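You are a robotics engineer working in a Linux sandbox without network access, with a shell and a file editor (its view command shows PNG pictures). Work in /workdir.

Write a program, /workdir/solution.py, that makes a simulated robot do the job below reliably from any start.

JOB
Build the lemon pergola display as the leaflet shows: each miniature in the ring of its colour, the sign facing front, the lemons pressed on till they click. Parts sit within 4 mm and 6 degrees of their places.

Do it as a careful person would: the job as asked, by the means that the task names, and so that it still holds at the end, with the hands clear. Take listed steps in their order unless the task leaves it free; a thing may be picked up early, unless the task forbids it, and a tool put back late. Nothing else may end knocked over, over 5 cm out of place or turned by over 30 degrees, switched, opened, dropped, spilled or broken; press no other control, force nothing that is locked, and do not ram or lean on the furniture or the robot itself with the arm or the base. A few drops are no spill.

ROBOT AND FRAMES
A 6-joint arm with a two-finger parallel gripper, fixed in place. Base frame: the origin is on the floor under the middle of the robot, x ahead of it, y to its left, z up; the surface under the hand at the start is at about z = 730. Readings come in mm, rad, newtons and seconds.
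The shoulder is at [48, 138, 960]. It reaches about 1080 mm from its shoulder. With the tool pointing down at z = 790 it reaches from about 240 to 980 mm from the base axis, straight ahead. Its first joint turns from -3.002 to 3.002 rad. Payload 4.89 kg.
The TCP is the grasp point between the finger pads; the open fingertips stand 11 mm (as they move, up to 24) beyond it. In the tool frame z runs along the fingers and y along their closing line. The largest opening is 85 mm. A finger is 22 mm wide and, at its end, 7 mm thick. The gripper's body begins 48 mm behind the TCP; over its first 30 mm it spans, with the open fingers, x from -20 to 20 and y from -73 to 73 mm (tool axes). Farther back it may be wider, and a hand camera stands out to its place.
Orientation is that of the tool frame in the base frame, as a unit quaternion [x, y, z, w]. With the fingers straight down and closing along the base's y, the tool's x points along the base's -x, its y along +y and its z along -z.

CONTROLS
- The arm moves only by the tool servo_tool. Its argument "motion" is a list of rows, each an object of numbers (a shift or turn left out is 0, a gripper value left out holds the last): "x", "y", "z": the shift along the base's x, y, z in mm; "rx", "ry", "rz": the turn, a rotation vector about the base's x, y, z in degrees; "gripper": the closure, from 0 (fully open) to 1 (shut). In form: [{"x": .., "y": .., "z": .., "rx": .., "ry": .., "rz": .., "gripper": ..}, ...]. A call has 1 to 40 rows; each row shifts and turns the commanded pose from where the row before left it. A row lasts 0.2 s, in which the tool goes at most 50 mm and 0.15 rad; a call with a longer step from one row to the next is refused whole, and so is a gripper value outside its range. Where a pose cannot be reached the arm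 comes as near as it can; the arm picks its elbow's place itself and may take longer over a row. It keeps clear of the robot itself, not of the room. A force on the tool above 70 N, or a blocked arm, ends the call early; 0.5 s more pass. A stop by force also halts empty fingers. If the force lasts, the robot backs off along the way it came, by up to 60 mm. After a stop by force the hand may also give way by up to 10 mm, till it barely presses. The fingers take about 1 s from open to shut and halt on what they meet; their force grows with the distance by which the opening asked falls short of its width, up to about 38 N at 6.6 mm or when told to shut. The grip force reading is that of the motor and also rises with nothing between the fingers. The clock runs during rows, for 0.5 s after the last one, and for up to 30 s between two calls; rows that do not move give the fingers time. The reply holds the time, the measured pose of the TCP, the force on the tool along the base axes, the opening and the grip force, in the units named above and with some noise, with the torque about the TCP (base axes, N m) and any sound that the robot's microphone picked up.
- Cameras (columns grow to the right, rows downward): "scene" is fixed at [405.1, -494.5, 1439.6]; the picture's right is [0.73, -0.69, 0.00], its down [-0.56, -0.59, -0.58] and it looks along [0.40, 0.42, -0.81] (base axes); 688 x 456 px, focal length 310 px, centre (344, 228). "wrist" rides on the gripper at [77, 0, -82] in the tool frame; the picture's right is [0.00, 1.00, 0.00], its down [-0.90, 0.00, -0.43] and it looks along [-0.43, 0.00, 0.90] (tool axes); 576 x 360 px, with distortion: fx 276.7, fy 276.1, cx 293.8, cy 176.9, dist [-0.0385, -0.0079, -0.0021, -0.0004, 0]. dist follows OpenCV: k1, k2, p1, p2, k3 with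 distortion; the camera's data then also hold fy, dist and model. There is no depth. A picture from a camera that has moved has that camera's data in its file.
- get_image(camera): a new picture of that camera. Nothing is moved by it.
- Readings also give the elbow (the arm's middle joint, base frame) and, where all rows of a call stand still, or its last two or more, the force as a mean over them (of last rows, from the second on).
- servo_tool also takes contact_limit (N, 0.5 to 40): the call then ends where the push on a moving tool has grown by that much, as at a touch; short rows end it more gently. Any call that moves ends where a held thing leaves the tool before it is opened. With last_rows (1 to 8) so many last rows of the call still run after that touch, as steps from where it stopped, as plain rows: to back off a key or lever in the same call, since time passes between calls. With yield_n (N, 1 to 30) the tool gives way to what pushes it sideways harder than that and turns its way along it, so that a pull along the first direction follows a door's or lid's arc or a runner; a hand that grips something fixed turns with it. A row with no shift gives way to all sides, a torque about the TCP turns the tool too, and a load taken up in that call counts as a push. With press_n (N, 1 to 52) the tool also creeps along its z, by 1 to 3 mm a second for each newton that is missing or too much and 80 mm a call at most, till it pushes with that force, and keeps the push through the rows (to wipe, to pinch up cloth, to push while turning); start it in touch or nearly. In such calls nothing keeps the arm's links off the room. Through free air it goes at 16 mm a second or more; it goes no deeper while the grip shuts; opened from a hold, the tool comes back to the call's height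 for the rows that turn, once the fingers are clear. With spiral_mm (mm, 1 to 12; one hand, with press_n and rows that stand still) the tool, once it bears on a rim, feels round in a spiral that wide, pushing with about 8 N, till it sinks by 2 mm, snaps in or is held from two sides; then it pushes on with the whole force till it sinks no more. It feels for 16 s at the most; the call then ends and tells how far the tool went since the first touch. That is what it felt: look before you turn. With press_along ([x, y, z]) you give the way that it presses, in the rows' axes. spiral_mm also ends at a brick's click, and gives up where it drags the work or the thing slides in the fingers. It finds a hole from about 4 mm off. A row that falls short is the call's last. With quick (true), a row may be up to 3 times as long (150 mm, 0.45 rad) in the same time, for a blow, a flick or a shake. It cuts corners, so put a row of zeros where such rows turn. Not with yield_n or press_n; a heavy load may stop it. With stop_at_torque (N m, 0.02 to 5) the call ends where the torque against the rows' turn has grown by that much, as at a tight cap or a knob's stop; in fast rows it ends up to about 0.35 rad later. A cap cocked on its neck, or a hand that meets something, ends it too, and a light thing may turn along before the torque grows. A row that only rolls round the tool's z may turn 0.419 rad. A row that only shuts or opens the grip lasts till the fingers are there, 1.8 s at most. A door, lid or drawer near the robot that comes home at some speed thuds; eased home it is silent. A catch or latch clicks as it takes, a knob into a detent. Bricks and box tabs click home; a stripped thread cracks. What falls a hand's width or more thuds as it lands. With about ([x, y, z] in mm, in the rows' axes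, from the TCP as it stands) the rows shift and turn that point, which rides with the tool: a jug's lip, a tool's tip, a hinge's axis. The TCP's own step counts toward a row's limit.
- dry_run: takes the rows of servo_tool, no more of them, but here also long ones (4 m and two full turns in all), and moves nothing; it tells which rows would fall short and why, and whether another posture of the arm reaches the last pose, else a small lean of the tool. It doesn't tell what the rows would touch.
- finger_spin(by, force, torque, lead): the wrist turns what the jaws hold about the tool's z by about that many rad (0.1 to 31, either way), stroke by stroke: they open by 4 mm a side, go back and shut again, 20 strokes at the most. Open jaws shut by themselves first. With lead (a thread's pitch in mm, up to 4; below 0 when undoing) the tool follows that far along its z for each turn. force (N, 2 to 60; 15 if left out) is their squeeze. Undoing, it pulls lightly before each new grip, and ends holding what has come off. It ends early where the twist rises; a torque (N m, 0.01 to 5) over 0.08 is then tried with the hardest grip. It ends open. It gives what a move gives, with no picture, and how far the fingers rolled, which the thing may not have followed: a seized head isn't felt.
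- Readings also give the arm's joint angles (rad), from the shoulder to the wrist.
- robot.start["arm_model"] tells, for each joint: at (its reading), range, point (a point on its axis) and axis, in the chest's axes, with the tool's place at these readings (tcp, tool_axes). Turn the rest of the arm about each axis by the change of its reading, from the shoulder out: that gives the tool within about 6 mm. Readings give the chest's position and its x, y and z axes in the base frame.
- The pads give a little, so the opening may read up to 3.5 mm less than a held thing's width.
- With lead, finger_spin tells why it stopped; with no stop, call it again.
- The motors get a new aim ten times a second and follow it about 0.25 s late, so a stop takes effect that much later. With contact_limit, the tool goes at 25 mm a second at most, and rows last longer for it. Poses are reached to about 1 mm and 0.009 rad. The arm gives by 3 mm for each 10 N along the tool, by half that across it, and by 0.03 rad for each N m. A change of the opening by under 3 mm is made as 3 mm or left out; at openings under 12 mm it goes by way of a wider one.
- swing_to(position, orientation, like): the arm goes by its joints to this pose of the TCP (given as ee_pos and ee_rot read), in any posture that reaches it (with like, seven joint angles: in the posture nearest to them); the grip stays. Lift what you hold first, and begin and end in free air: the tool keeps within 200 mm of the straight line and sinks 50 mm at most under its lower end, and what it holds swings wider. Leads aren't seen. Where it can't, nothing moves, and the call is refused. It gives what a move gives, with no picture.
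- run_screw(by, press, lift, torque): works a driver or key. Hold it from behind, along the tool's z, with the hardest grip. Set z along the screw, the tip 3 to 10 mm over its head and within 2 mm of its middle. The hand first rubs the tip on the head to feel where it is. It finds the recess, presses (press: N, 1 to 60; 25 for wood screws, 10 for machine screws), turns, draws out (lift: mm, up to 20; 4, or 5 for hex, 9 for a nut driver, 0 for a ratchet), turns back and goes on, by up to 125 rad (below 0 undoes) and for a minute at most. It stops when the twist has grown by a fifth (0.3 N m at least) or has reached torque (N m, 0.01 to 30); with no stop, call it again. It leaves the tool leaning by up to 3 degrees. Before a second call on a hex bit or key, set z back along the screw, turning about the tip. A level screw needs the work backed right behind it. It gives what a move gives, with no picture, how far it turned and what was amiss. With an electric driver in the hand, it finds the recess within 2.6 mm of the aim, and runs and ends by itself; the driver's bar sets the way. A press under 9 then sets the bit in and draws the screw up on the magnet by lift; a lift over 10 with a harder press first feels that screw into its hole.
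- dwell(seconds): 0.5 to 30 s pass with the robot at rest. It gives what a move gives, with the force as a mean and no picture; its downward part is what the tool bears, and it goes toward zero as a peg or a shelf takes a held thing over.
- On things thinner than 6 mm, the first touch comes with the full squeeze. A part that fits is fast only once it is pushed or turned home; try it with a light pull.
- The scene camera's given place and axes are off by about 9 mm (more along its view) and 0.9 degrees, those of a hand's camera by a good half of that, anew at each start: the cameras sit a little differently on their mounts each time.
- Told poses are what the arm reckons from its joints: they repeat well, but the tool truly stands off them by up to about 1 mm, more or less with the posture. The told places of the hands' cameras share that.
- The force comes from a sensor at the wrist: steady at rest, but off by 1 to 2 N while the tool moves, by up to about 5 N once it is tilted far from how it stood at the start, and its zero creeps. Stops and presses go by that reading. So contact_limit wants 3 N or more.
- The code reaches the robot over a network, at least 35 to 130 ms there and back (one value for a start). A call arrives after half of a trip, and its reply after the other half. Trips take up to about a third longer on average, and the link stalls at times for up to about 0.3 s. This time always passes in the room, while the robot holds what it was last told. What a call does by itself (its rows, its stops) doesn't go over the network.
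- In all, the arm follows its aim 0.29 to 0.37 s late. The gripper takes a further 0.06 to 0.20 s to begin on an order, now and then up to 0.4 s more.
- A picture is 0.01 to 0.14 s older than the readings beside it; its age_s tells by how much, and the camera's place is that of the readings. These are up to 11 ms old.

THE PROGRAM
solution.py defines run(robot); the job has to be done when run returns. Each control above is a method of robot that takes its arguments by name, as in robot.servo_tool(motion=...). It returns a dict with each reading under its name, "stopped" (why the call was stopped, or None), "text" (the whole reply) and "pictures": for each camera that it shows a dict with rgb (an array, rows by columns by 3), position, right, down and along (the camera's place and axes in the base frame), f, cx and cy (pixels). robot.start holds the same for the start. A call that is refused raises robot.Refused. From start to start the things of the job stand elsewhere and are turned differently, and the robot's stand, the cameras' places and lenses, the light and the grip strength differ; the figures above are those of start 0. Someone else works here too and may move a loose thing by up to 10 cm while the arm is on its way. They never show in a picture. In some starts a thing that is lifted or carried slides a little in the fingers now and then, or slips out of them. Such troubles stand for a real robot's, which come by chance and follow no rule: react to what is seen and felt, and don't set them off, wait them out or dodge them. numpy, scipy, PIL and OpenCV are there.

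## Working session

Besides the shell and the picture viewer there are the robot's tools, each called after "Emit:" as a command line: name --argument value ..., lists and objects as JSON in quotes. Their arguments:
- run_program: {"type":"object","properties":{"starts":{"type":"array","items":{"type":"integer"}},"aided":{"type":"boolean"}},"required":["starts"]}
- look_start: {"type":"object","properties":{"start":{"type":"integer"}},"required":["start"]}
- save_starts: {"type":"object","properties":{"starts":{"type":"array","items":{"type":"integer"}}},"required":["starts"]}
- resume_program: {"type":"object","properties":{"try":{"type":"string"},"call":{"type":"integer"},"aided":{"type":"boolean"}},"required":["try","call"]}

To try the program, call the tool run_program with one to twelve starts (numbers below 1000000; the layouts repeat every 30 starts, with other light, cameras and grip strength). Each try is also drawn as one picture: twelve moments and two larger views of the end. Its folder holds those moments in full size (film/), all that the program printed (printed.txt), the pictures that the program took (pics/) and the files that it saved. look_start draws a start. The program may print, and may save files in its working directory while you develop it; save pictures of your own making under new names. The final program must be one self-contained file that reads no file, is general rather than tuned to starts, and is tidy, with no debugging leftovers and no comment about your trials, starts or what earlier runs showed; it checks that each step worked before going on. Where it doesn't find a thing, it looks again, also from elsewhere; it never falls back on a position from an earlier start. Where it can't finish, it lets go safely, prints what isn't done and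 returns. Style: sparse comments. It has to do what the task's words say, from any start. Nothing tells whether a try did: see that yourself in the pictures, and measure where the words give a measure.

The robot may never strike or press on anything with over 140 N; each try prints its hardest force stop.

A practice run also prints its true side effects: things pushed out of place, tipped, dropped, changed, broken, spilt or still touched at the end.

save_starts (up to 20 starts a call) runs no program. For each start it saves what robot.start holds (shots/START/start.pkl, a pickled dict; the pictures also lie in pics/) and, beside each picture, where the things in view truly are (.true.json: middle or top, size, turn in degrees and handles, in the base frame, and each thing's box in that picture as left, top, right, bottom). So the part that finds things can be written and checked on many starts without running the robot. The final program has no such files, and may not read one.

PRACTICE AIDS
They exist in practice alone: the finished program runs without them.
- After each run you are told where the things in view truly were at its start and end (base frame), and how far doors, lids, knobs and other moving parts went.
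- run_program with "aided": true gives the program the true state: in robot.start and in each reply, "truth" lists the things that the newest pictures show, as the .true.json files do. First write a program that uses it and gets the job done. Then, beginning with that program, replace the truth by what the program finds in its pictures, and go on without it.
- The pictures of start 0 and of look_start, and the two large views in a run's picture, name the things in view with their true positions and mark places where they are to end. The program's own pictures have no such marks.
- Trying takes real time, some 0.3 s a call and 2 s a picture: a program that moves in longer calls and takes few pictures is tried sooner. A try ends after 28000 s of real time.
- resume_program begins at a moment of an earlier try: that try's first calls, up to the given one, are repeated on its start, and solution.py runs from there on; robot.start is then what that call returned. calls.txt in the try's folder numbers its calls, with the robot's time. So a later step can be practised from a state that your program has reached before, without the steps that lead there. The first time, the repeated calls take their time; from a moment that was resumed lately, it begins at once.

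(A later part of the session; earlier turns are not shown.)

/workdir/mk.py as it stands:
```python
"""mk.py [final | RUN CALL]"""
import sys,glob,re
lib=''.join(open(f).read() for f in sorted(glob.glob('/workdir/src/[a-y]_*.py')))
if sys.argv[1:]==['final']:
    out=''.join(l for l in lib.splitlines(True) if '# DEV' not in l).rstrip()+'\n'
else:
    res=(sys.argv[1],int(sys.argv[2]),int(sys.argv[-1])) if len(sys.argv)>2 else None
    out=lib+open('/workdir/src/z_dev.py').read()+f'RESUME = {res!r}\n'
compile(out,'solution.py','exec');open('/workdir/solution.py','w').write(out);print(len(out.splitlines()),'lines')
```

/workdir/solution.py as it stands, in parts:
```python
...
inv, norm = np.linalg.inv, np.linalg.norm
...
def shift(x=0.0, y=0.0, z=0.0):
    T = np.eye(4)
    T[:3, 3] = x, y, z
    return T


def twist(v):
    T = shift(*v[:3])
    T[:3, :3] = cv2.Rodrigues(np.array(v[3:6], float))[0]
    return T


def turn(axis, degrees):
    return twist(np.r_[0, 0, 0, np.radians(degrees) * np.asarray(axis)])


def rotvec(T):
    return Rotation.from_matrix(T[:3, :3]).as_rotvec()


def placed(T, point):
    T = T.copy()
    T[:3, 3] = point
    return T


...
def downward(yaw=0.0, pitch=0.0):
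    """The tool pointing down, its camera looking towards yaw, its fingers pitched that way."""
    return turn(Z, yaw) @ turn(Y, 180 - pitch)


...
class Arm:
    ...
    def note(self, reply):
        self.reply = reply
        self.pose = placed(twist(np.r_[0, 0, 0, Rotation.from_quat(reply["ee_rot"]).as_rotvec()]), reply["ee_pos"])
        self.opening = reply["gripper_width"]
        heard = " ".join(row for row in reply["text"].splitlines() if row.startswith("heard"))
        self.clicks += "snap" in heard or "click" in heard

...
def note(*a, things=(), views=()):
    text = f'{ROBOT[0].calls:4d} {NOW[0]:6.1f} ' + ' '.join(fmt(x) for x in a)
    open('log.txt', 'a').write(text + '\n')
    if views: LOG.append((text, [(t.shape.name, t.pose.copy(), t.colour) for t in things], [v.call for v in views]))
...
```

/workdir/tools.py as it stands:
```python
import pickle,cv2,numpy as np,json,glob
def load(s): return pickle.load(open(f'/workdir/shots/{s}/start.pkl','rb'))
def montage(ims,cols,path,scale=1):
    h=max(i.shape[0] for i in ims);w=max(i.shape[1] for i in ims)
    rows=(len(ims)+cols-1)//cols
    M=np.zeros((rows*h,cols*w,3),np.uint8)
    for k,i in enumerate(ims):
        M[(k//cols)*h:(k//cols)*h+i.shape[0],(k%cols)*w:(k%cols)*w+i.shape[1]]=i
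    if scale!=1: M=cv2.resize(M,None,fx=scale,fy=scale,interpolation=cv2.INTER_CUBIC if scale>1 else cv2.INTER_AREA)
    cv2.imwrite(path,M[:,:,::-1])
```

```bash
cd /workdir && cat > t106.py <<'E'
from dev import *
rng=np.random.default_rng(0);end=1;hold=shift(z=59.3)@downward()
tool=lambda tilt,o,a,h: shift(end*(65+o),a,h)@turn(Y,end*tilt)@shift(-65*end)@hold
stops=[(7,-4,0,13),(7,-4,0,10),(7,-4,1.1,9),(7,-4,-1.1,7.5),(7,-4,1.1,6),(7,-4,0,4.5),(7,1.4,0,4.5),(3.5,1.7,0,4.5),(0,1.7,0,5),(0,.5,0,3)]
P=[tool(*s) for a,b in zip(stops,stops[1:]) for s in np.linspace(a,b,4)]
W=[P[0]]+P;W=[placed(b,p) for a,b in zip(W,W[1:]) for p in np.linspace(a[:3,3],b[:3,3],30)]
E=[]
for k in range(len(P)):
  for _ in range(4):
    pose=shift(*rng.normal(0,1,2),rng.uniform(0,8))@P[k]@twist(np.r_[0,0,0,rng.normal(0,.006,3)])
    E.append([np.degrees(norm(rotvec(min(W,key=key)@inv(P[k])))) for key in (lambda T:norm((T-pose)[:3,3]),lambda T:norm((T-pose)*[60,60,60,1]))])
print('worst turn error old,new',np.max(E,0))
E
python3 t106.py; python3 mk.py final; cp solution.py tmp/final_081.py; diff tmp/final_071.py solution.py; awk 'length>120' solution.py | wc -l; grep -c "DEV\|note('" solution.py; python3 -m pyflakes solution.py 2>&1 | head -3
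```

```text
worst turn error old,new [7.  3.5]
2303 lines
403c403,405
<             balanced = cv2.GaussianBlur((self.rgb / white).astype(np.float32), (0, 0), 0.7)
---
>             balanced = (self.rgb / white).astype(np.float32)
>             # An overexposed channel is at least as bright as the others.
>             balanced = cv2.GaussianBlur(np.where(self.rgb > 250, balanced.max(2, keepdims=True), balanced), (0, 0), 0.7)
441a444,448
>     @cached_property
>     def glare(self):
>         """1 where the picture is overexposed, 0 elsewhere."""
>         return cv2.GaussianBlur((self.rgb.max(2) > 250).astype(np.float32), (0, 0), 0.7)
> 
446a454,456
>             if name == "orange":
>                 # Overexposure turns it yellowish.
>                 hue = hue + 8 * self.glare
541,542c551,552
<     """The share of a thing's points that show a colour, of those that face the cameras."""
<     points, values = apply(T, points), [np.zeros(0)]
---
>     """The share of a thing's points that show a colour, of those that face the cameras and are not lost in glare."""
>     points, hits, count = apply(T, points), 0.0, 1e-6
547,549c557,560
<         values.append(sample(view.tint(name), view.project(points)[None])[0][seen])
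<     values = np.concatenate(values)
<     return values.mean() / 255 if len(values) else 0.0
---
>         match, glare = (sample(image, view.project(points)[None])[0][seen] for image in (view.tint(name), view.glare))
>         hits += (match / 255).sum()
>         count += (1 - 0.65 * (name in ("yellow", "orange")) * glare * (1 - match / 255)).sum()
>     return hits / count
753,754c764,766
< def find_table(views, ground, image, near, z):
<     """The table, from its front and side edges in the image of the ground."""
---
> def find_table(views, ground, near, z):
>     """The table, from its front and side edges."""
>     image = ground.blend(views, lambda view: view.log, z)
778,779c790
<     image = ground.blend(views, lambda view: view.log, z)
<     table = earlier[0] if earlier else find_table(views, ground, image, near, z)
---
>     table = earlier[0] if earlier else find_table(views, ground, near, z)
795c806
<     warm = image[..., 0] - image[..., 2]
---
>     warm = ground.blend(views, lambda view: view.log[..., 0] - view.log[..., 2], z)
798,799c809,813
<     boards = [T @ turn(Z, a) for T in boards for a in range(0, 360, 90)]
<     return table, best(LEAFLET, pages), best(RACK_TRAY, boards), best(RAIL_TRAY, boards)
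---
>     # Posts and beams at the back of a tray make it seem to lie further that way.
>     boards = [T @ turn(Z, a) @ shift(y=y) for T in boards for a in range(0, 360, 90) for y in (0, -45, -90)]
>     rails = best(RAIL_TRAY, boards)
>     rack = best(RACK_TRAY, [T for T in boards if norm((T - rails.pose)[:2, 3]) > 250])
>     return table, best(LEAFLET, pages), rack, rails
1127c1141
<                 on_line = min(way, key=lambda T: norm((T - self.pose)[:3, 3]))
---
>                 on_line = min(way, key=lambda T: norm((T - self.pose) * [60, 60, 60, 1]))
0
0
python3.13: No module named pyflakes
```

```bash
cd /workdir && sed -i 's/\[60,60,60,1\]/[150,150,150,1]/' t106.py && python3 t106.py && sed -i 's/\[60, 60, 60, 1\]/[150, 150, 150, 1]/' src/e_arm.py && python3 mk.py final && cp solution.py tmp/final_081.py && md5sum solution.py && awk 'length>120' solution.py | wc -l
```

```text
worst turn error old,new [7.   1.17]
2303 lines
c95d5e36e482de8e8df4efc91d6bd49b  solution.py
0
```

Emit:
run_program --starts '[90,91,92,93,94,95]'

```text
start 90: the program ran to its end; ended at 1192 s after 647 calls; force stops 0; side effects: none; picture: runs/081_start90/film.png
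truly, at the start (base frame, mm): tiled pergola plinth middle [635.0, -128.0, 744.0], turned -13.0 degrees; chestnut post middle [758.0, 317.0, 831.0], turned -95.0 degrees; chestnut post middle [752.0, 250.0, 831.0], turned -95.0 degrees; chestnut post middle [746.0, 182.0, 831.0], turned -95.0 degrees; chestnut post middle [740.0, 114.0, 831.0], turned -95.0 degrees; notched beam middle [788.0, -411.0, 754.0], turned -90.0 degrees; notched beam middle [740.0, -411.0, 754.0], turned -90.0 degrees; pergola rafter middle [598.0, -296.0, 754.0], turned -90.0 degrees; pergola rafter middle [598.0, -346.0, 754.0], turned -90.0 degrees; pergola rafter middle [627.0, -404.0, 754.0], turned -91.0 degrees; pergola rafter middle [838.0, -352.0, 738.0], turned 166.0 degrees; lemon display miniature middle [650.0, 167.0, 789.0], turned -82.0 degrees; melon display miniature middle [664.0, 337.0, 789.0], turned -115.0 degrees; pistachio display miniature middle [645.0, 110.0, 789.0], turned -71.0 degrees; aniseed display miniature middle [654.0, 224.0, 789.0], turned -93.0 degrees; berry display miniature middle [659.0, 281.0, 789.0], turned -104.0 degrees
truly, at the end (base frame, mm): tiled pergola plinth middle [635.0, -128.0, 744.0], turned -13.0 degrees; chestnut post middle [754.0, -98.0, 829.0], turned -132.0 degrees; chestnut post middle [516.0, -158.0, 829.0], turned -133.0 degrees; chestnut post middle [730.0, -206.0, 829.0], turned -132.0 degrees; chestnut post middle [540.0, -51.0, 829.0], turned -102.0 degrees; notched beam middle [623.0, -182.0, 901.0], turned -13.0 degrees; notched beam middle [647.0, -75.0, 901.0], turned -12.0 degrees; pergola rafter middle [565.0, -113.0, 905.0], turned -13.0 degrees; pergola rafter middle [611.0, -123.0, 905.0], turned -13.0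 degrees; pergola rafter middle [659.0, -134.0, 905.0], turned 167.0 degrees; pergola rafter middle [705.0, -144.0, 905.0], turned -13.0 degrees; lemon display miniature middle [552.0, -105.0, 801.0], turned -109.0 degrees; melon display miniature middle [593.0, -113.0, 801.0], turned -158.0 degrees; pistachio display miniature middle [636.0, -124.0, 801.0], turned -98.0 degrees; aniseed display miniature middle [677.0, -133.0, 801.0], turned -135.0 degrees; berry display miniature middle [719.0, -143.0, 801.0], turned -146.0 degrees
All parts are placed.

start 91: the program ran to its end; ended at 1158 s after 628 calls; force stops 0; side effects: none; picture: runs/081_start91/film.png
truly, at the start (base frame, mm): tiled pergola plinth middle [631.0, -94.0, 744.0], turned 44.0 degrees; chestnut post middle [748.0, 321.0, 831.0], turned -90.0 degrees; chestnut post middle [748.0, 253.0, 831.0], turned -90.0 degrees; chestnut post middle [748.0, 185.0, 831.0], turned -90.0 degrees; chestnut post middle [748.0, 117.0, 831.0], turned -90.0 degrees; notched beam middle [873.0, -457.0, 738.0], turned 71.0 degrees; notched beam middle [756.0, -475.0, 754.0], turned 104.0 degrees; pergola rafter middle [589.0, -313.0, 754.0], turned -89.0 degrees; pergola rafter middle [590.0, -363.0, 754.0], turned -89.0 degrees; pergola rafter middle [591.0, -413.0, 754.0], turned -89.0 degrees; pergola rafter middle [592.0, -463.0, 754.0], turned -89.0 degrees; lemon display miniature middle [653.0, 162.0, 789.0], turned -77.0 degrees; melon display miniature middle [653.0, 333.0, 789.0], turned -110.0 degrees; pistachio display miniature middle [653.0, 105.0, 789.0], turned -66.0 degrees; aniseed display miniature middle [653.0, 219.0, 789.0], turned -88.0 degrees; berry display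 miniature middle [653.0, 276.0, 789.0], turned -99.0 degrees
truly, at the end (base frame, mm): tiled pergola plinth middle [631.0, -94.0, 744.0], turned 44.0 degrees; chestnut post middle [591.0, -211.0, 829.0], turned -151.0 degrees; chestnut post middle [672.0, 21.0, 829.0], turned -106.0 degrees; chestnut post middle [748.0, -57.0, 829.0], turned -106.0 degrees; chestnut post middle [514.0, -132.0, 829.0], turned -121.0 degrees; notched beam middle [592.0, -56.0, 901.0], turned -136.0 degrees; notched beam middle [669.0, -134.0, 901.0], turned 44.0 degrees; pergola rafter middle [579.0, -145.0, 905.0], turned -135.0 degrees; pergola rafter middle [614.0, -112.0, 905.0], turned -135.0 degrees; pergola rafter middle [648.0, -78.0, 905.0], turned -135.0 degrees; pergola rafter middle [682.0, -44.0, 905.0], turned -136.0 degrees; lemon display miniature middle [566.0, -151.0, 801.0], turned -107.0 degrees; melon display miniature middle [596.0, -120.0, 801.0], turned -117.0 degrees; pistachio display miniature middle [628.0, -90.0, 801.0], turned -175.0 degrees; aniseed display miniature middle [658.0, -62.0, 801.0], turned -89.0 degrees; berry display miniature middle [688.0, -31.0, 801.0], turned -99.0 degrees
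All parts are placed.

start 92: the program ran to its end; ended at 1084 s after 596 calls; force stops 0; side effects: none; picture: runs/081_start92/film.png
truly, at the start (base frame, mm): tiled pergola plinth middle [692.0, -117.0, 744.0], turned -89.0 degrees; chestnut post middle [820.0, 323.0, 831.0], turned -90.0 degrees; chestnut post middle [820.0, 255.0, 831.0], turned -90.0 degrees; chestnut post middle [820.0, 187.0, 831.0], turned -90.0 degrees; chestnut post middle [820.0, 119.0, 831.0], turned -90.0 degrees; notched beam middle [901.0, -457.0, 744.0], turned -117.0 degrees; notched beam middle [803.0, -415.0, 754.0], turned -91.0 degrees; pergola rafter middle [662.0, -299.0, 754.0], turned -91.0 degrees; pergola rafter middle [662.0, -349.0, 754.0], turned -91.0 degrees; pergola rafter middle [661.0, -399.0, 754.0], turned -91.0 degrees; pergola rafter middle [661.0, -449.0, 754.0], turned -91.0 degrees; lemon display miniature middle [725.0, 164.0, 789.0], turned -77.0 degrees; melon display miniature middle [725.0, 335.0, 789.0], turned -110.0 degrees; pistachio display miniature middle [725.0, 107.0, 789.0], turned -66.0 degrees; aniseed display miniature middle [738.0, 221.0, 789.0], turned -157.0 degrees; berry display miniature middle [725.0, 278.0, 789.0], turned -99.0 degrees
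truly, at the end (base frame, mm): tiled pergola plinth middle [692.0, -117.0, 744.0], turned -89.0 degrees; chestnut post middle [745.0, -6.0, 829.0], turned -119.0 degrees; chestnut post middle [749.0, -226.0, 829.0], turned -133.0 degrees; chestnut post middle [639.0, -228.0, 829.0], turned -134.0 degrees; chestnut post middle [635.0, -8.0, 829.0], turned -98.0 degrees; notched beam middle [747.0, -115.0, 901.0], turned 91.0 degrees; notched beam middle [637.0, -118.0, 901.0], turned -89.0 degrees; pergola rafter middle [694.0, -189.0, 905.0], turned 91.0 degrees; pergola rafter middle [691.0, -45.0, 905.0], turned -88.0 degrees; pergola rafter middle [692.0, -93.0, 905.0], turned -88.0 degrees; pergola rafter middle [693.0, -140.0, 905.0], turned -89.0 degrees; lemon display miniature middle [696.0, -31.0, 801.0], turned -91.0 degrees; melon display miniature middle [696.0, -74.0, 801.0], turned 177.0 degrees; pistachio display miniature middle [697.0, -117.0, 801.0], turned -126.0 degrees; aniseed display miniature middle [698.0, -159.0, 801.0], turned 144.0 degrees; berry display miniature middle [698.0, -201.0, 801.0], turned -173.0 degrees
All parts are placed.

start 93: the program ran to its end; ended at 1387 s after 730 calls; force stops 0; side effects: none; picture: runs/081_start93/film.png
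truly, at the start (base frame, mm): tiled pergola plinth middle [769.0, -160.0, 744.0], turned -2.0 degrees; chestnut post middle [848.0, 271.0, 831.0], turned -90.0 degrees; chestnut post middle [848.0, 203.0, 831.0], turned -90.0 degrees; chestnut post middle [848.0, 135.0, 831.0], turned -90.0 degrees; chestnut post middle [848.0, 67.0, 831.0], turned -90.0 degrees; notched beam middle [908.0, -481.0, 754.0], turned -93.0 degrees; notched beam middle [860.0, -479.0, 754.0], turned -93.0 degrees; pergola rafter middle [723.0, -305.0, 735.0], turned -93.0 degrees; pergola rafter middle [722.0, -406.0, 754.0], turned -93.0 degrees; pergola rafter middle [726.0, -473.0, 754.0], turned -94.0 degrees; pergola rafter middle [717.0, -506.0, 754.0], turned -93.0 degrees; lemon display miniature middle [753.0, 112.0, 789.0], turned -77.0 degrees; melon display miniature middle [753.0, 283.0, 789.0], turned -110.0 degrees; pistachio display miniature middle [753.0, 55.0, 789.0], turned -66.0 degrees; aniseed display miniature middle [753.0, 169.0, 789.0], turned -88.0 degrees; berry display miniature middle [753.0, 226.0, 789.0], turned -99.0 degrees
truly, at the end (base frame, mm): tiled pergola plinth middle [769.0, -160.0, 744.0], turned -2.0 degrees; chestnut post middle [881.0, -109.0, 829.0], turned -108.0 degrees; chestnut post middle [661.0, -100.0, 829.0], turned -122.0 degrees; chestnut post middle [656.0, -210.0, 829.0], turned -122.0 degrees; chestnut post middle [876.0, -219.0, 829.0], turned -106.0 degrees; notched beam middle [771.0, -104.0, 901.0], turned -2.0 degrees; notched beam middle [767.0, -215.0, 901.0], turned -2.0 degrees; pergola rafter middle [841.0, -162.0, 905.0], turned -2.0 degrees; pergola rafter middle [697.0, -156.0, 905.0], turned -2.0 degrees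; pergola rafter middle [793.0, -161.0, 905.0], turned 178.0 degrees; pergola rafter middle [745.0, -158.0, 905.0], turned 178.0 degrees; lemon display miniature middle [683.0, -151.0, 801.0], turned -109.0 degrees; melon display miniature middle [725.0, -152.0, 801.0], turned -143.0 degrees; pistachio display miniature middle [768.0, -154.0, 801.0], turned -89.0 degrees; aniseed display miniature middle [812.0, -156.0, 801.0], turned -101.0 degrees; berry display miniature middle [854.0, -158.0, 801.0], turned -131.0 degrees
Looking again: the sign is not where it was.
All parts are placed.

start 94: the program ran to its end; ended at 1209 s after 653 calls; force stops 0; side effects: none; picture: runs/081_start94/film.png
truly, at the start (base frame, mm): tiled pergola plinth middle [695.0, -100.0, 744.0], turned 87.0 degrees; chestnut post middle [819.0, 318.0, 831.0], turned -89.0 degrees; chestnut post middle [820.0, 250.0, 831.0], turned -89.0 degrees; chestnut post middle [821.0, 182.0, 831.0], turned -89.0 degrees; chestnut post middle [822.0, 114.0, 831.0], turned -89.0 degrees; notched beam middle [887.0, -362.0, 741.0], turned 82.0 degrees; notched beam middle [790.0, -411.0, 754.0], turned -90.0 degrees; pergola rafter middle [648.0, -296.0, 754.0], turned -90.0 degrees; pergola rafter middle [648.0, -346.0, 754.0], turned -90.0 degrees; pergola rafter middle [667.0, -389.0, 754.0], turned 96.0 degrees; pergola rafter middle [648.0, -446.0, 754.0], turned -90.0 degrees; lemon display miniature middle [727.0, 158.0, 789.0], turned -76.0 degrees; melon display miniature middle [744.0, 339.0, 789.0], turned -141.0 degrees; pistachio display miniature middle [728.0, 101.0, 789.0], turned -65.0 degrees; aniseed display miniature middle [726.0, 215.0, 789.0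], turned -87.0 degrees; berry display miniature middle [725.0, 272.0, 789.0], turned -98.0 degrees
truly, at the end (base frame, mm): tiled pergola plinth middle [695.0, -100.0, 744.0], turned 87.0 degrees; chestnut post middle [645.0, 13.0, 829.0], turned -106.0 degrees; chestnut post middle [634.0, -207.0, 829.0], turned -138.0 degrees; chestnut post middle [745.0, -213.0, 829.0], turned -123.0 degrees; chestnut post middle [755.0, 7.0, 829.0], turned -92.0 degrees; notched beam middle [640.0, -97.0, 901.0], turned 87.0 degrees; notched beam middle [750.0, -103.0, 901.0], turned 87.0 degrees; pergola rafter middle [698.0, -28.0, 905.0], turned 87.0 degrees; pergola rafter middle [692.0, -172.0, 905.0], turned -92.0 degrees; pergola rafter middle [696.0, -75.0, 905.0], turned 87.0 degrees; pergola rafter middle [694.0, -124.0, 905.0], turned -93.0 degrees; lemon display miniature middle [686.0, -186.0, 801.0], turned -94.0 degrees; melon display miniature middle [688.0, -142.0, 801.0], turned 141.0 degrees; pistachio display miniature middle [689.0, -98.0, 801.0], turned -128.0 degrees; aniseed display miniature middle [691.0, -56.0, 801.0], turned -150.0 degrees; berry display miniature middle [694.0, -13.0, 801.0], turned -175.0 degrees
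All parts are placed.

start 95: the program ran to its end; ended at 1039 s after 599 calls; force stops 0; side effects: none; picture: runs/081_start95/film.png
truly, at the start (base frame, mm): tiled pergola plinth middle [622.0, 49.0, 744.0], turned -109.0 degrees; chestnut post middle [763.0, 471.0, 831.0], turned -91.0 degrees; chestnut post middle [762.0, 403.0, 831.0], turned -91.0 degrees; chestnut post middle [761.0, 335.0, 831.0], turned -91.0 degrees; chestnut post middle [760.0, 267.0, 831.0], turned -91.0 degrees; notched beam middle [838.0, -307.0, 744.0], turned 57.0 degrees; notched beam middle [739.0, -270.0, 754.0], turned -92.0 degrees; pergola rafter middle [601.0, -150.0, 754.0], turned -92.0 degrees; pergola rafter middle [599.0, -200.0, 754.0], turned -92.0 degrees; pergola rafter middle [583.0, -292.0, 754.0], turned 99.0 degrees; pergola rafter middle [713.0, -247.0, 746.0], turned -3.0 degrees; lemon display miniature middle [665.0, 313.0, 789.0], turned -78.0 degrees; melon display miniature middle [668.0, 484.0, 789.0], turned -111.0 degrees; pistachio display miniature middle [665.0, 256.0, 789.0], turned -67.0 degrees; aniseed display miniature middle [666.0, 370.0, 789.0], turned -89.0 degrees; berry display miniature middle [667.0, 427.0, 789.0], turned -100.0 degrees
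truly, at the end (base frame, mm): tiled pergola plinth middle [622.0, 49.0, 744.0], turned -109.0 degrees; chestnut post middle [638.0, -72.0, 829.0], turned -139.0 degrees; chestnut post middle [534.0, -37.0, 829.0], turned -138.0 degrees; chestnut post middle [605.0, 171.0, 829.0], turned -108.0 degrees; chestnut post middle [709.0, 135.0, 829.0], turned -109.0 degrees; notched beam middle [570.0, 67.0, 901.0], turned 71.0 degrees; notched beam middle [673.0, 31.0, 901.0], turned -109.0 degrees; pergola rafter middle [645.0, 117.0, 905.0], turned -109.0 degrees; pergola rafter middle [629.0, 72.0, 905.0], turned -109.0 degrees; pergola rafter middle [614.0, 26.0, 905.0], turned 71.0 degrees; pergola rafter middle [598.0, -18.0, 905.0], turned -109.0 degrees; lemon display miniature middle [655.0, 129.0, 801.0], turned -97.0 degrees; melon display miniature middle [641.0, 88.0, 801.0], turned 141.0 degrees; pistachio display miniature middle [627.0, 49.0, 801.0], turned -146.0 degrees; aniseed display miniature middle [613.0, 8.0, 801.0], turned -168.0 degrees; berry display miniature middle [599.0, -33.0, 801.0], turned -178.0 degrees
All parts are placed.
```

```bash
cd /workdir && md5sum solution.py tmp/final_081.py && cat t89.py && python3 t89.py 081 && cat t91.py && cat t95.py
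```

```text
c95d5e36e482de8e8df4efc91d6bd49b  solution.py
c95d5e36e482de8e8df4efc91d6bd49b  tmp/final_081.py
import glob,sys,cv2,numpy as np
rows=[]
for d in sorted(glob.glob(f'runs/{sys.argv[1]}*')):
    f=sorted(glob.glob(f'{d}/pics/*_wrist.png'),key=lambda f:int(f.split('/')[-1].split('_')[0]))
    ims=[cv2.imread(x) for x in f[-3:]]
    row=np.hstack(ims);cv2.putText(row,d[5:],(5,22),0,.7,(255,0,255),2);rows.append(row)
cv2.imwrite('tmp/a.png',cv2.resize(np.vstack(rows),None,fx=.65,fy=.65,interpolation=cv2.INTER_AREA))
# finds the surveys in a run without log and shows the pictures just before each, and a sweep picture from before and after
import glob,sys,json,cv2,numpy as np
rows=[]
for d in sys.argv[1:]:
    f=sorted(glob.glob(f'runs/{d}/pics/*_wrist.png'),key=lambda f:int(f.split('/')[-1].split('_')[0]))
    J=[json.load(open(x[:-3]+'json')) for x in f];P=np.array([j['position'] for j in J]);A=np.array([j['along'] for j in J])
    hi=np.abs(P[:,2]-1065)<6
    starts=[k for k in range(20,len(f)-8) if hi[k:k+8].all() and not hi[k-1]]
    print(d,len(f),starts)
    for k in starts:
        G=P+A*((745-P[:,2])/A[:,2])[:,None];t=G[k-1]
        a=min(range(6,15),key=lambda i:np.linalg.norm(G[i]-t));b=min(range(k,k+12),key=lambda i:np.linalg.norm(G[i]-G[a]))
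        row=np.hstack([cv2.imread(f[i]) for i in (a,k-1,b)]);cv2.putText(row,f'{d} {k}',(5,22),0,.7,(255,0,255),2);rows.append(row)
cv2.imwrite('tmp/a.png',cv2.resize(np.vstack(rows),None,fx=.8,fy=.8,interpolation=cv2.INTER_AREA))
import numpy as np
D={78:((657,9,19),[(535,25),(779,-7),(571,-79),(743,97)],[(640,61),(676,-43)],[(635,1),(590,-15),(680,16),(726,32)],[(575,-14),(614,0),(655,14),(695,29),(736,43)]),
79:((714,-173,-167),[(619,-251),(595,-144),(809,-94),(834,-202)],[(727,-226),(702,-119)],[(785,-156),(691,-179),(644,-189),(738,-167)],[(800,-159),(757,-168),(714,-178),(673,-187),(631,-197)]),
80:((828,-96,-90),[(883,-206),(883,14),(773,-205),(773,14)],[(883,-97),(773,-96)],[(828,-168),(828,-24),(828,-72),(828,-121)],[(833,-10),(833,-53),(833,-97),(833,-139),(832,-181)]),
81:((653,18,-36),[(597,127),(710,-92),(531,39),(774,-3)],[(686,62),(621,-27)],[(595,60),(634,32),(673,4),(711,-25)],[(587,73),(620,47),(656,23),(690,-3),(725,-30)]),
82:((831,9,-96),[(874,-106),(897,112),(788,124),(765,-95)],[(886,2),(776,14)],[(838,80),(829,-15),(823,-63),(834,32)],[(845,94),(840,51),(835,9),(832,-34),(826,-76)]),
83:((770,-127,-84),[(813,-12),(836,-231),(726,-242),(704,-23)],[(824,-122),(715,-133)],[(766,-103),(763,-56),(772,-151),(777,-199)],[(767,-41),(770,-83),(775,-127),(779,-169),(784,-212)])}
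N=[[(x,y) for x in(-110,110) for y in(-55,55)],[(0,-55),(0,55)],[(x,0) for x in(-72,-24,24,72)],[(x,5) for x in(-86,-43,0,43,86)]]
for s,(p,*G) in D.items():
    a=np.radians(p[2]);R=np.array([[np.cos(a),-np.sin(a)],[np.sin(a),np.cos(a)]]);o=[]
    for k,(g,n) in enumerate(zip(G,N)):
        d=np.linalg.norm(((np.array(g)-p[:2])@R)[:,None]-np.array(n),axis=2);o.append(round(float((d.diagonal() if k==3 else d.min(1)).max()),1))
    print(s,o)
```

View /workdir/tmp/a.png

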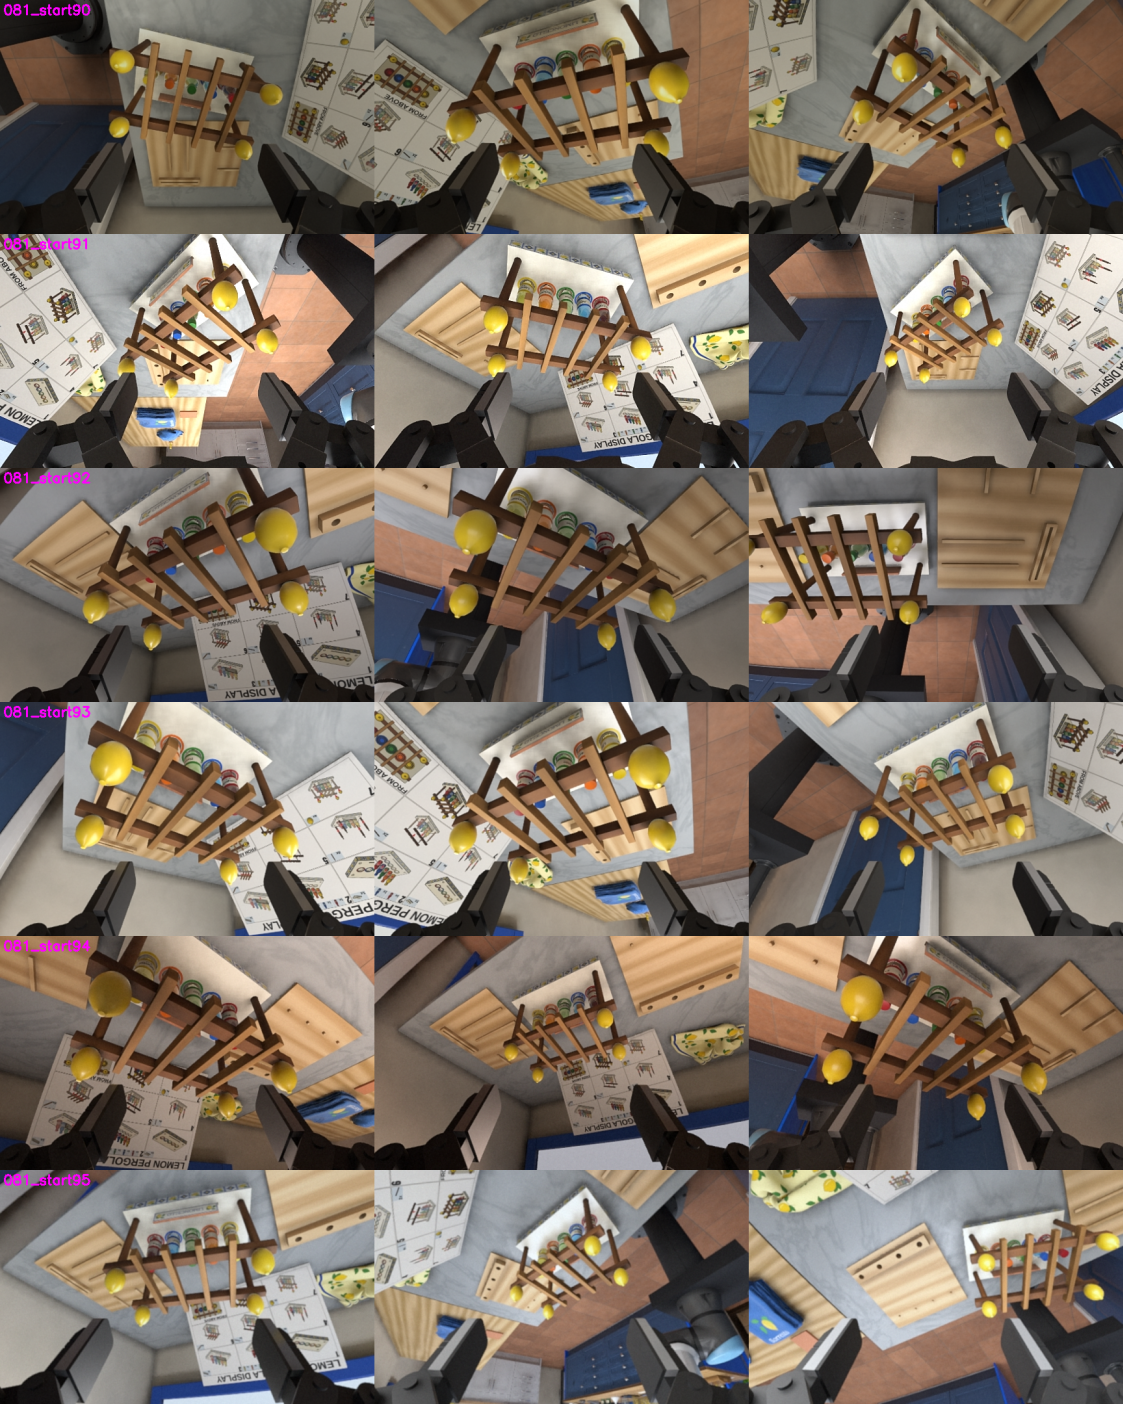

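```bash
cd /workdir && cat runs/081_start93/printed.txt; python3 t91.py 081_start93; ls runs/081_start93
```

```text
Looking again: the sign is not where it was.
All parts are placed.
081_start93 244 [58]
calls.txt
film
film.png
pics
printed.txt
solution.py
```

View /workdir/tmp/a.png

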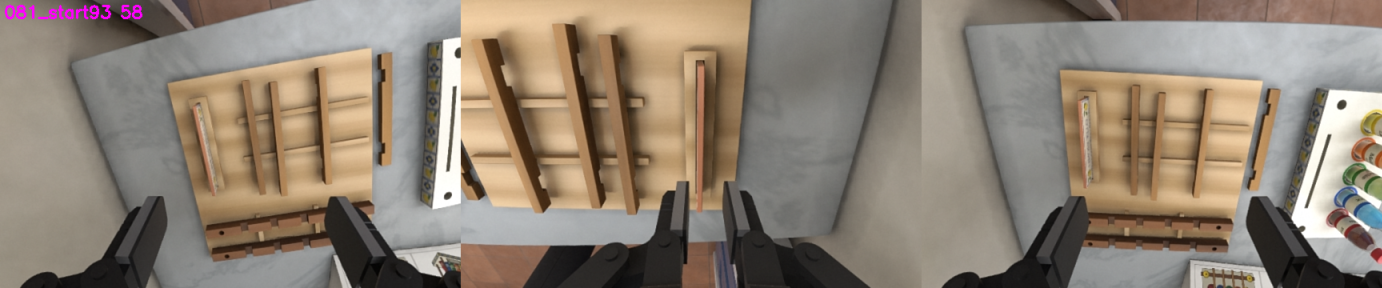

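Emit:
run_program --starts '[96,97,98,99,100,101]'

```text
start 96: the program ran to its end; ended at 1189 s after 642 calls; force stops 0; side effects: none; picture: runs/082_start96/film.png
truly, at the start (base frame, mm): tiled pergola plinth middle [640.0, -38.0, 744.0], turned 83.0 degrees; chestnut post middle [801.0, 368.0, 831.0], turned -90.0 degrees; chestnut post middle [801.0, 300.0, 831.0], turned -90.0 degrees; chestnut post middle [801.0, 232.0, 831.0], turned -90.0 degrees; chestnut post middle [801.0, 164.0, 831.0], turned -90.0 degrees; notched beam middle [866.0, -425.0, 747.0], turned -74.0 degrees; notched beam middle [791.0, -364.0, 754.0], turned -91.0 degrees; pergola rafter middle [590.0, -272.0, 751.0], turned 69.0 degrees; pergola rafter middle [642.0, -553.0, 738.0], turned 90.0 degrees; pergola rafter middle [663.0, -369.0, 754.0], turned 105.0 degrees; pergola rafter middle [590.0, -434.0, 746.0], turned -91.0 degrees; lemon display miniature middle [706.0, 208.0, 789.0], turned -77.0 degrees; melon display miniature middle [706.0, 379.0, 789.0], turned -110.0 degrees; pistachio display miniature middle [706.0, 151.0, 789.0], turned -66.0 degrees; aniseed display miniature middle [706.0, 265.0, 789.0], turned -88.0 degrees; berry display miniature middle [706.0, 322.0, 789.0], turned -99.0 degrees
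truly, at the end (base frame, mm): tiled pergola plinth middle [640.0, -38.0, 744.0], turned 83.0 degrees; chestnut post middle [682.0, -155.0, 829.0], turned -142.0 degrees; chestnut post middle [599.0, 77.0, 829.0], turned -112.0 degrees; chestnut post middle [572.0, -141.0, 829.0], turned -127.0 degrees; chestnut post middle [708.0, 64.0, 829.0], turned -97.0 degrees; notched beam middle [586.0, -32.0, 901.0], turned -97.0 degrees; notched beam middle [695.0, -45.0, 901.0], turned -97.0 degrees; pergola rafter middle [638.0, -62.0, 905.0], turned 83.0 degrees; pergola rafter middle [643.0, -15.0, 905.0], turned -97.0 degrees; pergola rafter middle [632.0, -110.0, 905.0], turned 83.0 degrees; pergola rafter middle [650.0, 33.0, 905.0], turned -97.0 degrees; lemon display miniature middle [625.0, -123.0, 801.0], turned -114.0 degrees; melon display miniature middle [630.0, -80.0, 801.0], turned 153.0 degrees; pistachio display miniature middle [636.0, -37.0, 801.0], turned -133.0 degrees; aniseed display miniature middle [640.0, 5.0, 801.0], turned -170.0 degrees; berry display miniature middle [645.0, 49.0, 801.0], turned 179.0 degrees
Looking again: the fingers met something on their way to the rafter.
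All parts are placed.

start 97: the program ran to its end; ended at 1247 s after 701 calls; force stops 0; side effects: none; picture: runs/082_start97/film.png
truly, at the start (base frame, mm): tiled pergola plinth middle [830.0, -143.0, 744.0], turned -89.0 degrees; chestnut post middle [898.0, 271.0, 831.0], turned -90.0 degrees; chestnut post middle [898.0, 203.0, 831.0], turned -90.0 degrees; chestnut post middle [898.0, 135.0, 831.0], turned -90.0 degrees; chestnut post middle [898.0, 67.0, 831.0], turned -90.0 degrees; notched beam middle [997.0, -494.0, 738.0], turned -88.0 degrees; notched beam middle [880.0, -484.0, 754.0], turned -92.0 degrees; pergola rafter middle [780.0, -348.0, 754.0], turned 69.0 degrees; pergola rafter middle [741.0, -413.0, 754.0], turned -92.0 degrees; pergola rafter middle [702.0, -459.0, 754.0], turned 72.0 degrees; pergola rafter middle [737.0, -513.0, 754.0], turned -92.0 degrees; lemon display miniature middle [803.0, 112.0, 789.0], turned -77.0 degrees; melon display miniature middle [794.0, 274.0, 789.0], turned 4.0 degrees; pistachio display miniature middle [803.0, 55.0, 789.0], turned -66.0 degrees; aniseed display miniature middle [803.0, 169.0, 789.0], turned -88.0 degrees; berry display miniature middle [803.0, 226.0, 789.0], turned -99.0 degrees
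truly, at the end (base frame, mm): tiled pergola plinth middle [830.0, -143.0, 744.0], turned -89.0 degrees; chestnut post middle [883.0, -33.0, 829.0], turned -104.0 degrees; chestnut post middle [773.0, -34.0, 829.0], turned -104.0 degrees; chestnut post middle [776.0, -254.0, 829.0], turned -119.0 degrees; notched beam middle [775.0, -144.0, 901.0], turned -89.0 degrees; notched beam middle [885.0, -143.0, 901.0], turned -89.0 degrees; pergola rafter middle [831.0, -216.0, 905.0], turned 91.0 degrees; pergola rafter middle [829.0, -72.0, 905.0], turned -89.0 degrees; pergola rafter middle [830.0, -167.0, 905.0], turned 91.0 degrees; pergola rafter middle [830.0, -119.0, 905.0], turned -90.0 degrees; lemon display miniature middle [834.0, -57.0, 801.0], turned -90.0 degrees; melon display miniature middle [834.0, -100.0, 801.0], turned 58.0 degrees; pistachio display miniature middle [834.0, -144.0, 801.0], turned -108.0 degrees; aniseed display miniature middle [835.0, -186.0, 801.0], turned -145.0 degrees; berry display miniature middle [836.0, -228.0, 801.0], turned -158.0 degrees; pergola sign middle [769.0, -143.0, 769.0], turned -89.0 degrees
Looking again: the orange miniature has slipped out.
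All parts are placed.

start 98: the program ran to its end; ended at 1326 s after 713 calls; force stops 0; side effects: none; picture: runs/082_start98/film.png
truly, at the start (base frame, mm): tiled pergola plinth middle [573.0, 1.0, 744.0], turned 135.0 degrees; chestnut post middle [689.0, 427.0, 831.0], turned -93.0 degrees; chestnut post middle [686.0, 359.0, 831.0], turned -93.0 degrees; chestnut post middle [683.0, 291.0, 831.0], turned -93.0 degrees; chestnut post middle [680.0, 223.0, 831.0], turned -93.0 degrees; notched beam middle [761.0, -331.0, 754.0], turned -90.0 degrees; notched beam middle [713.0, -331.0, 754.0], turned -90.0 degrees; pergola rafter middle [571.0, -216.0, 754.0], turned -90.0 degrees; pergola rafter middle [571.0, -266.0, 754.0], turned -90.0 degrees; pergola rafter middle [569.0, -401.0, 743.0], turned -89.0 degrees; pergola rafter middle [572.0, -366.0, 754.0], turned -90.0 degrees; lemon display miniature middle [587.0, 273.0, 789.0], turned -80.0 degrees; melon display miniature middle [595.0, 443.0, 789.0], turned -113.0 degrees; pistachio display miniature middle [585.0, 216.0, 789.0], turned -69.0 degrees; aniseed display miniature middle [590.0, 330.0, 789.0], turned -91.0 degrees; berry display miniature middle [592.0, 387.0, 789.0], turned -102.0 degrees
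truly, at the end (base frame, mm): tiled pergola plinth middle [573.0, 1.0, 744.0], turned 135.0 degrees; chestnut post middle [535.0, 118.0, 829.0], turned -120.0 degrees; chestnut post middle [612.0, -115.0, 829.0], turned -134.0 degrees; chestnut post middle [690.0, -38.0, 829.0], turned -121.0 degrees; chestnut post middle [457.0, 40.0, 829.0], turned -120.0 degrees; notched beam middle [534.0, -38.0, 901.0], turned -45.0 degrees; notched beam middle [612.0, 41.0, 901.0], turned -45.0 degrees; pergola rafter middle [624.0, -50.0, 905.0], turned 135.0 degrees; pergola rafter middle [590.0, -16.0, 905.0], turned -45.0 degrees; pergola rafter middle [523.0, 52.0, 905.0], turned -45.0 degrees; pergola rafter middle [556.0, 19.0, 905.0], turned -45.0 degrees; lemon display miniature middle [631.0, -63.0, 803.0], turned -125.0 degrees; melon display miniature middle [599.0, -32.0, 801.0], turned -157.0 degrees; pistachio display miniature middle [570.0, -2.0, 801.0], turned -99.0 degrees; aniseed display miniature middle [539.0, 27.0, 801.0], turned -136.0 degrees; berry display miniature middle [509.0, 59.0, 801.0], turned -147.0 degrees
Looking again: the lemon met something on its way down.
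All parts are placed.

start 99: the program ran to its end; ended at 1208 s after 666 calls; force stops 0; side effects: none; picture: runs/082_start99/film.png
truly, at the start (base frame, mm): tiled pergola plinth middle [683.0, -33.0, 744.0], turned -13.0 degrees; chestnut post middle [809.0, 371.0, 831.0], turned -89.0 degrees; chestnut post middle [810.0, 303.0, 831.0], turned -89.0 degrees; chestnut post middle [811.0, 235.0, 831.0], turned -89.0 degrees; chestnut post middle [812.0, 167.0, 831.0], turned -89.0 degrees; notched beam middle [898.0, -309.0, 738.0], turned 89.0 degrees; notched beam middle [795.0, -379.0, 754.0], turned -93.0 degrees; pergola rafter middle [658.0, -257.0, 754.0], turned -93.0 degrees; pergola rafter middle [623.0, -301.0, 754.0], turned -96.0 degrees; pergola rafter middle [653.0, -357.0, 754.0], turned -93.0 degrees; pergola rafter middle [651.0, -407.0, 754.0], turned -93.0 degrees; lemon display miniature middle [716.0, 210.0, 789.0], turned -76.0 degrees; melon display miniature middle [713.0, 381.0, 789.0], turned -109.0 degrees; pistachio display miniature middle [717.0, 153.0, 789.0], turned -65.0 degrees; aniseed display miniature middle [715.0, 267.0, 789.0], turned -87.0 degrees; berry display miniature middle [714.0, 324.0, 789.0], turned -98.0 degrees
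truly, at the end (base frame, mm): tiled pergola plinth middle [683.0, -33.0, 744.0], turned -13.0 degrees; chestnut post middle [777.0, -112.0, 829.0], turned -134.0 degrees; chestnut post middle [562.0, -61.0, 829.0], turned -118.0 degrees; chestnut post middle [803.0, -5.0, 829.0], turned -103.0 degrees; chestnut post middle [588.0, 46.0, 829.0], turned -104.0 degrees; notched beam middle [696.0, 21.0, 901.0], turned 167.0 degrees; notched beam middle [670.0, -87.0, 901.0], turned -13.0 degrees; pergola rafter middle [613.0, -17.0, 905.0], turned 167.0 degrees; pergola rafter middle [660.0, -28.0, 905.0], turned 166.0 degrees; pergola rafter middle [706.0, -39.0, 905.0], turned -14.0 degrees; pergola rafter middle [753.0, -50.0, 905.0], turned -14.0 degrees; lemon display miniature middle [601.0, -8.0, 801.0], turned -105.0 degrees; melon display miniature middle [642.0, -18.0, 801.0], turned -150.0 degrees; pistachio display miniature middle [684.0, -29.0, 801.0], turned -79.0 degrees; aniseed display miniature middle [725.0, -38.0, 801.0], turned -116.0 degrees; berry display miniature middle [768.0, -48.0, 801.0], turned -124.0 degrees
All parts are placed.

start 100: the program ran to its end; ended at 1677 s after 928 calls; force stops 0; side effects: none; picture: runs/082_start100/film.png
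truly, at the start (base frame, mm): tiled pergola plinth middle [635.0, -141.0, 744.0], turned -91.0 degrees; chestnut post middle [798.0, 271.0, 831.0], turned -90.0 degrees; chestnut post middle [798.0, 203.0, 831.0], turned -90.0 degrees; chestnut post middle [798.0, 135.0, 831.0], turned -90.0 degrees; chestnut post middle [798.0, 67.0, 831.0], turned -90.0 degrees; notched beam middle [904.0, -510.0, 742.0], turned -68.0 degrees; notched beam middle [789.0, -458.0, 754.0], turned 93.0 degrees; pergola rafter middle [638.0, -367.0, 754.0], turned 93.0 degrees; pergola rafter middle [646.0, -397.0, 754.0], turned -92.0 degrees; pergola rafter middle [659.0, -543.0, 746.0], turned -94.0 degrees; pergola rafter middle [657.0, -445.0, 754.0], turned 73.0 degrees; lemon display miniature middle [703.0, 112.0, 789.0], turned -77.0 degrees; melon display miniature middle [703.0, 283.0, 789.0], turned -110.0 degrees; pistachio display miniature middle [703.0, 55.0, 789.0], turned -66.0 degrees; aniseed display miniature middle [703.0, 169.0, 789.0], turned -88.0 degrees; berry display miniature middle [703.0, 226.0, 789.0], turned -99.0 degrees
truly, at the end (base frame, mm): tiled pergola plinth middle [635.0, -141.0, 744.0], turned -91.0 degrees; chestnut post middle [692.0, -32.0, 829.0], turned -122.0 degrees; chestnut post middle [578.0, -249.0, 829.0], turned -137.0 degrees; chestnut post middle [583.0, -29.0, 829.0], turned -106.0 degrees; chestnut post middle [688.0, -252.0, 829.0], turned -108.0 degrees; notched beam middle [690.0, -142.0, 901.0], turned 89.0 degrees; notched beam middle [580.0, -139.0, 901.0], turned 89.0 degrees; pergola rafter middle [635.0, -117.0, 905.0], turned -91.0 degrees; pergola rafter middle [635.0, -165.0, 905.0], turned -91.0 degrees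; pergola rafter middle [634.0, -213.0, 905.0], turned 88.0 degrees; pergola rafter middle [636.0, -69.0, 905.0], turned 88.0 degrees; lemon display miniature middle [642.0, -55.0, 801.0], turned -93.0 degrees; melon display miniature middle [641.0, -97.0, 801.0], turned 174.0 degrees; pistachio display miniature middle [639.0, -140.0, 801.0], turned -97.0 degrees; aniseed display miniature middle [639.0, -184.0, 801.0], turned -144.0 degrees; berry display miniature middle [638.0, -227.0, 801.0], turned -163.0 degrees
Looking again: the arm was stopped on its way (stopped in row 8: the held thing left the tool; the commanded pose is now the measured one).
Looking again: the rafter is not where it was.
Looking again: the lemon does not go in.
All parts are placed.

start 101: the program ran to its end; ended at 1494 s after 823 calls; force stops 0; side effects: none; picture: runs/082_start101/film.png
truly, at the start (base frame, mm): tiled pergola plinth middle [698.0, 4.0, 744.0], turned -85.0 degrees; chestnut post middle [848.0, 421.0, 831.0], turned -90.0 degrees; chestnut post middle [848.0, 353.0, 831.0], turned -90.0 degrees; chestnut post middle [848.0, 285.0, 831.0], turned -90.0 degrees; chestnut post middle [848.0, 217.0, 831.0], turned -90.0 degrees; notched beam middle [937.0, -348.0, 747.0], turned -66.0 degrees; notched beam middle [854.0, -306.0, 754.0], turned -88.0 degrees; pergola rafter middle [666.0, -199.0, 753.0], turned 75.0 degrees; pergola rafter middle [716.0, -259.0, 754.0], turned 91.0 degrees; pergola rafter middle [712.0, -295.0, 754.0], turned -88.0 degrees; pergola rafter middle [713.0, -345.0, 754.0], turned -88.0 degrees; lemon display miniature middle [753.0, 262.0, 789.0], turned -77.0 degrees; melon display miniature middle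 [753.0, 433.0, 789.0], turned -110.0 degrees; pistachio display miniature middle [753.0, 205.0, 789.0], turned -66.0 degrees; aniseed display miniature middle [753.0, 319.0, 789.0], turned -88.0 degrees; berry display miniature middle [753.0, 376.0, 789.0], turned -99.0 degrees
truly, at the end (base frame, mm): tiled pergola plinth middle [698.0, 4.0, 744.0], turned -85.0 degrees; chestnut post middle [763.0, -101.0, 829.0], turned -130.0 degrees; chestnut post middle [634.0, 109.0, 829.0], turned -116.0 degrees; chestnut post middle [653.0, -110.0, 829.0], turned -115.0 degrees; chestnut post middle [743.0, 118.0, 829.0], turned -101.0 degrees; notched beam middle [754.0, 8.0, 901.0], turned 95.0 degrees; notched beam middle [644.0, 0.0, 901.0], turned -85.0 degrees; pergola rafter middle [706.0, -68.0, 905.0], turned 95.0 degrees; pergola rafter middle [701.0, -20.0, 905.0], turned 94.0 degrees; pergola rafter middle [697.0, 27.0, 905.0], turned -85.0 degrees; pergola rafter middle [692.0, 75.0, 905.0], turned -86.0 degrees; lemon display miniature middle [696.0, 90.0, 801.0], turned -87.0 degrees; melon display miniature middle [699.0, 48.0, 801.0], turned 180.0 degrees; pistachio display miniature middle [703.0, 5.0, 801.0], turned -120.0 degrees; aniseed display miniature middle [706.0, -39.0, 801.0], turned -40.0 degrees; berry display miniature middle [710.0, -81.0, 801.0], turned -66.0 degrees
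Looking again: the lemon has slipped out.
Looking again: the red miniature has slipped out.
All parts are placed.
```

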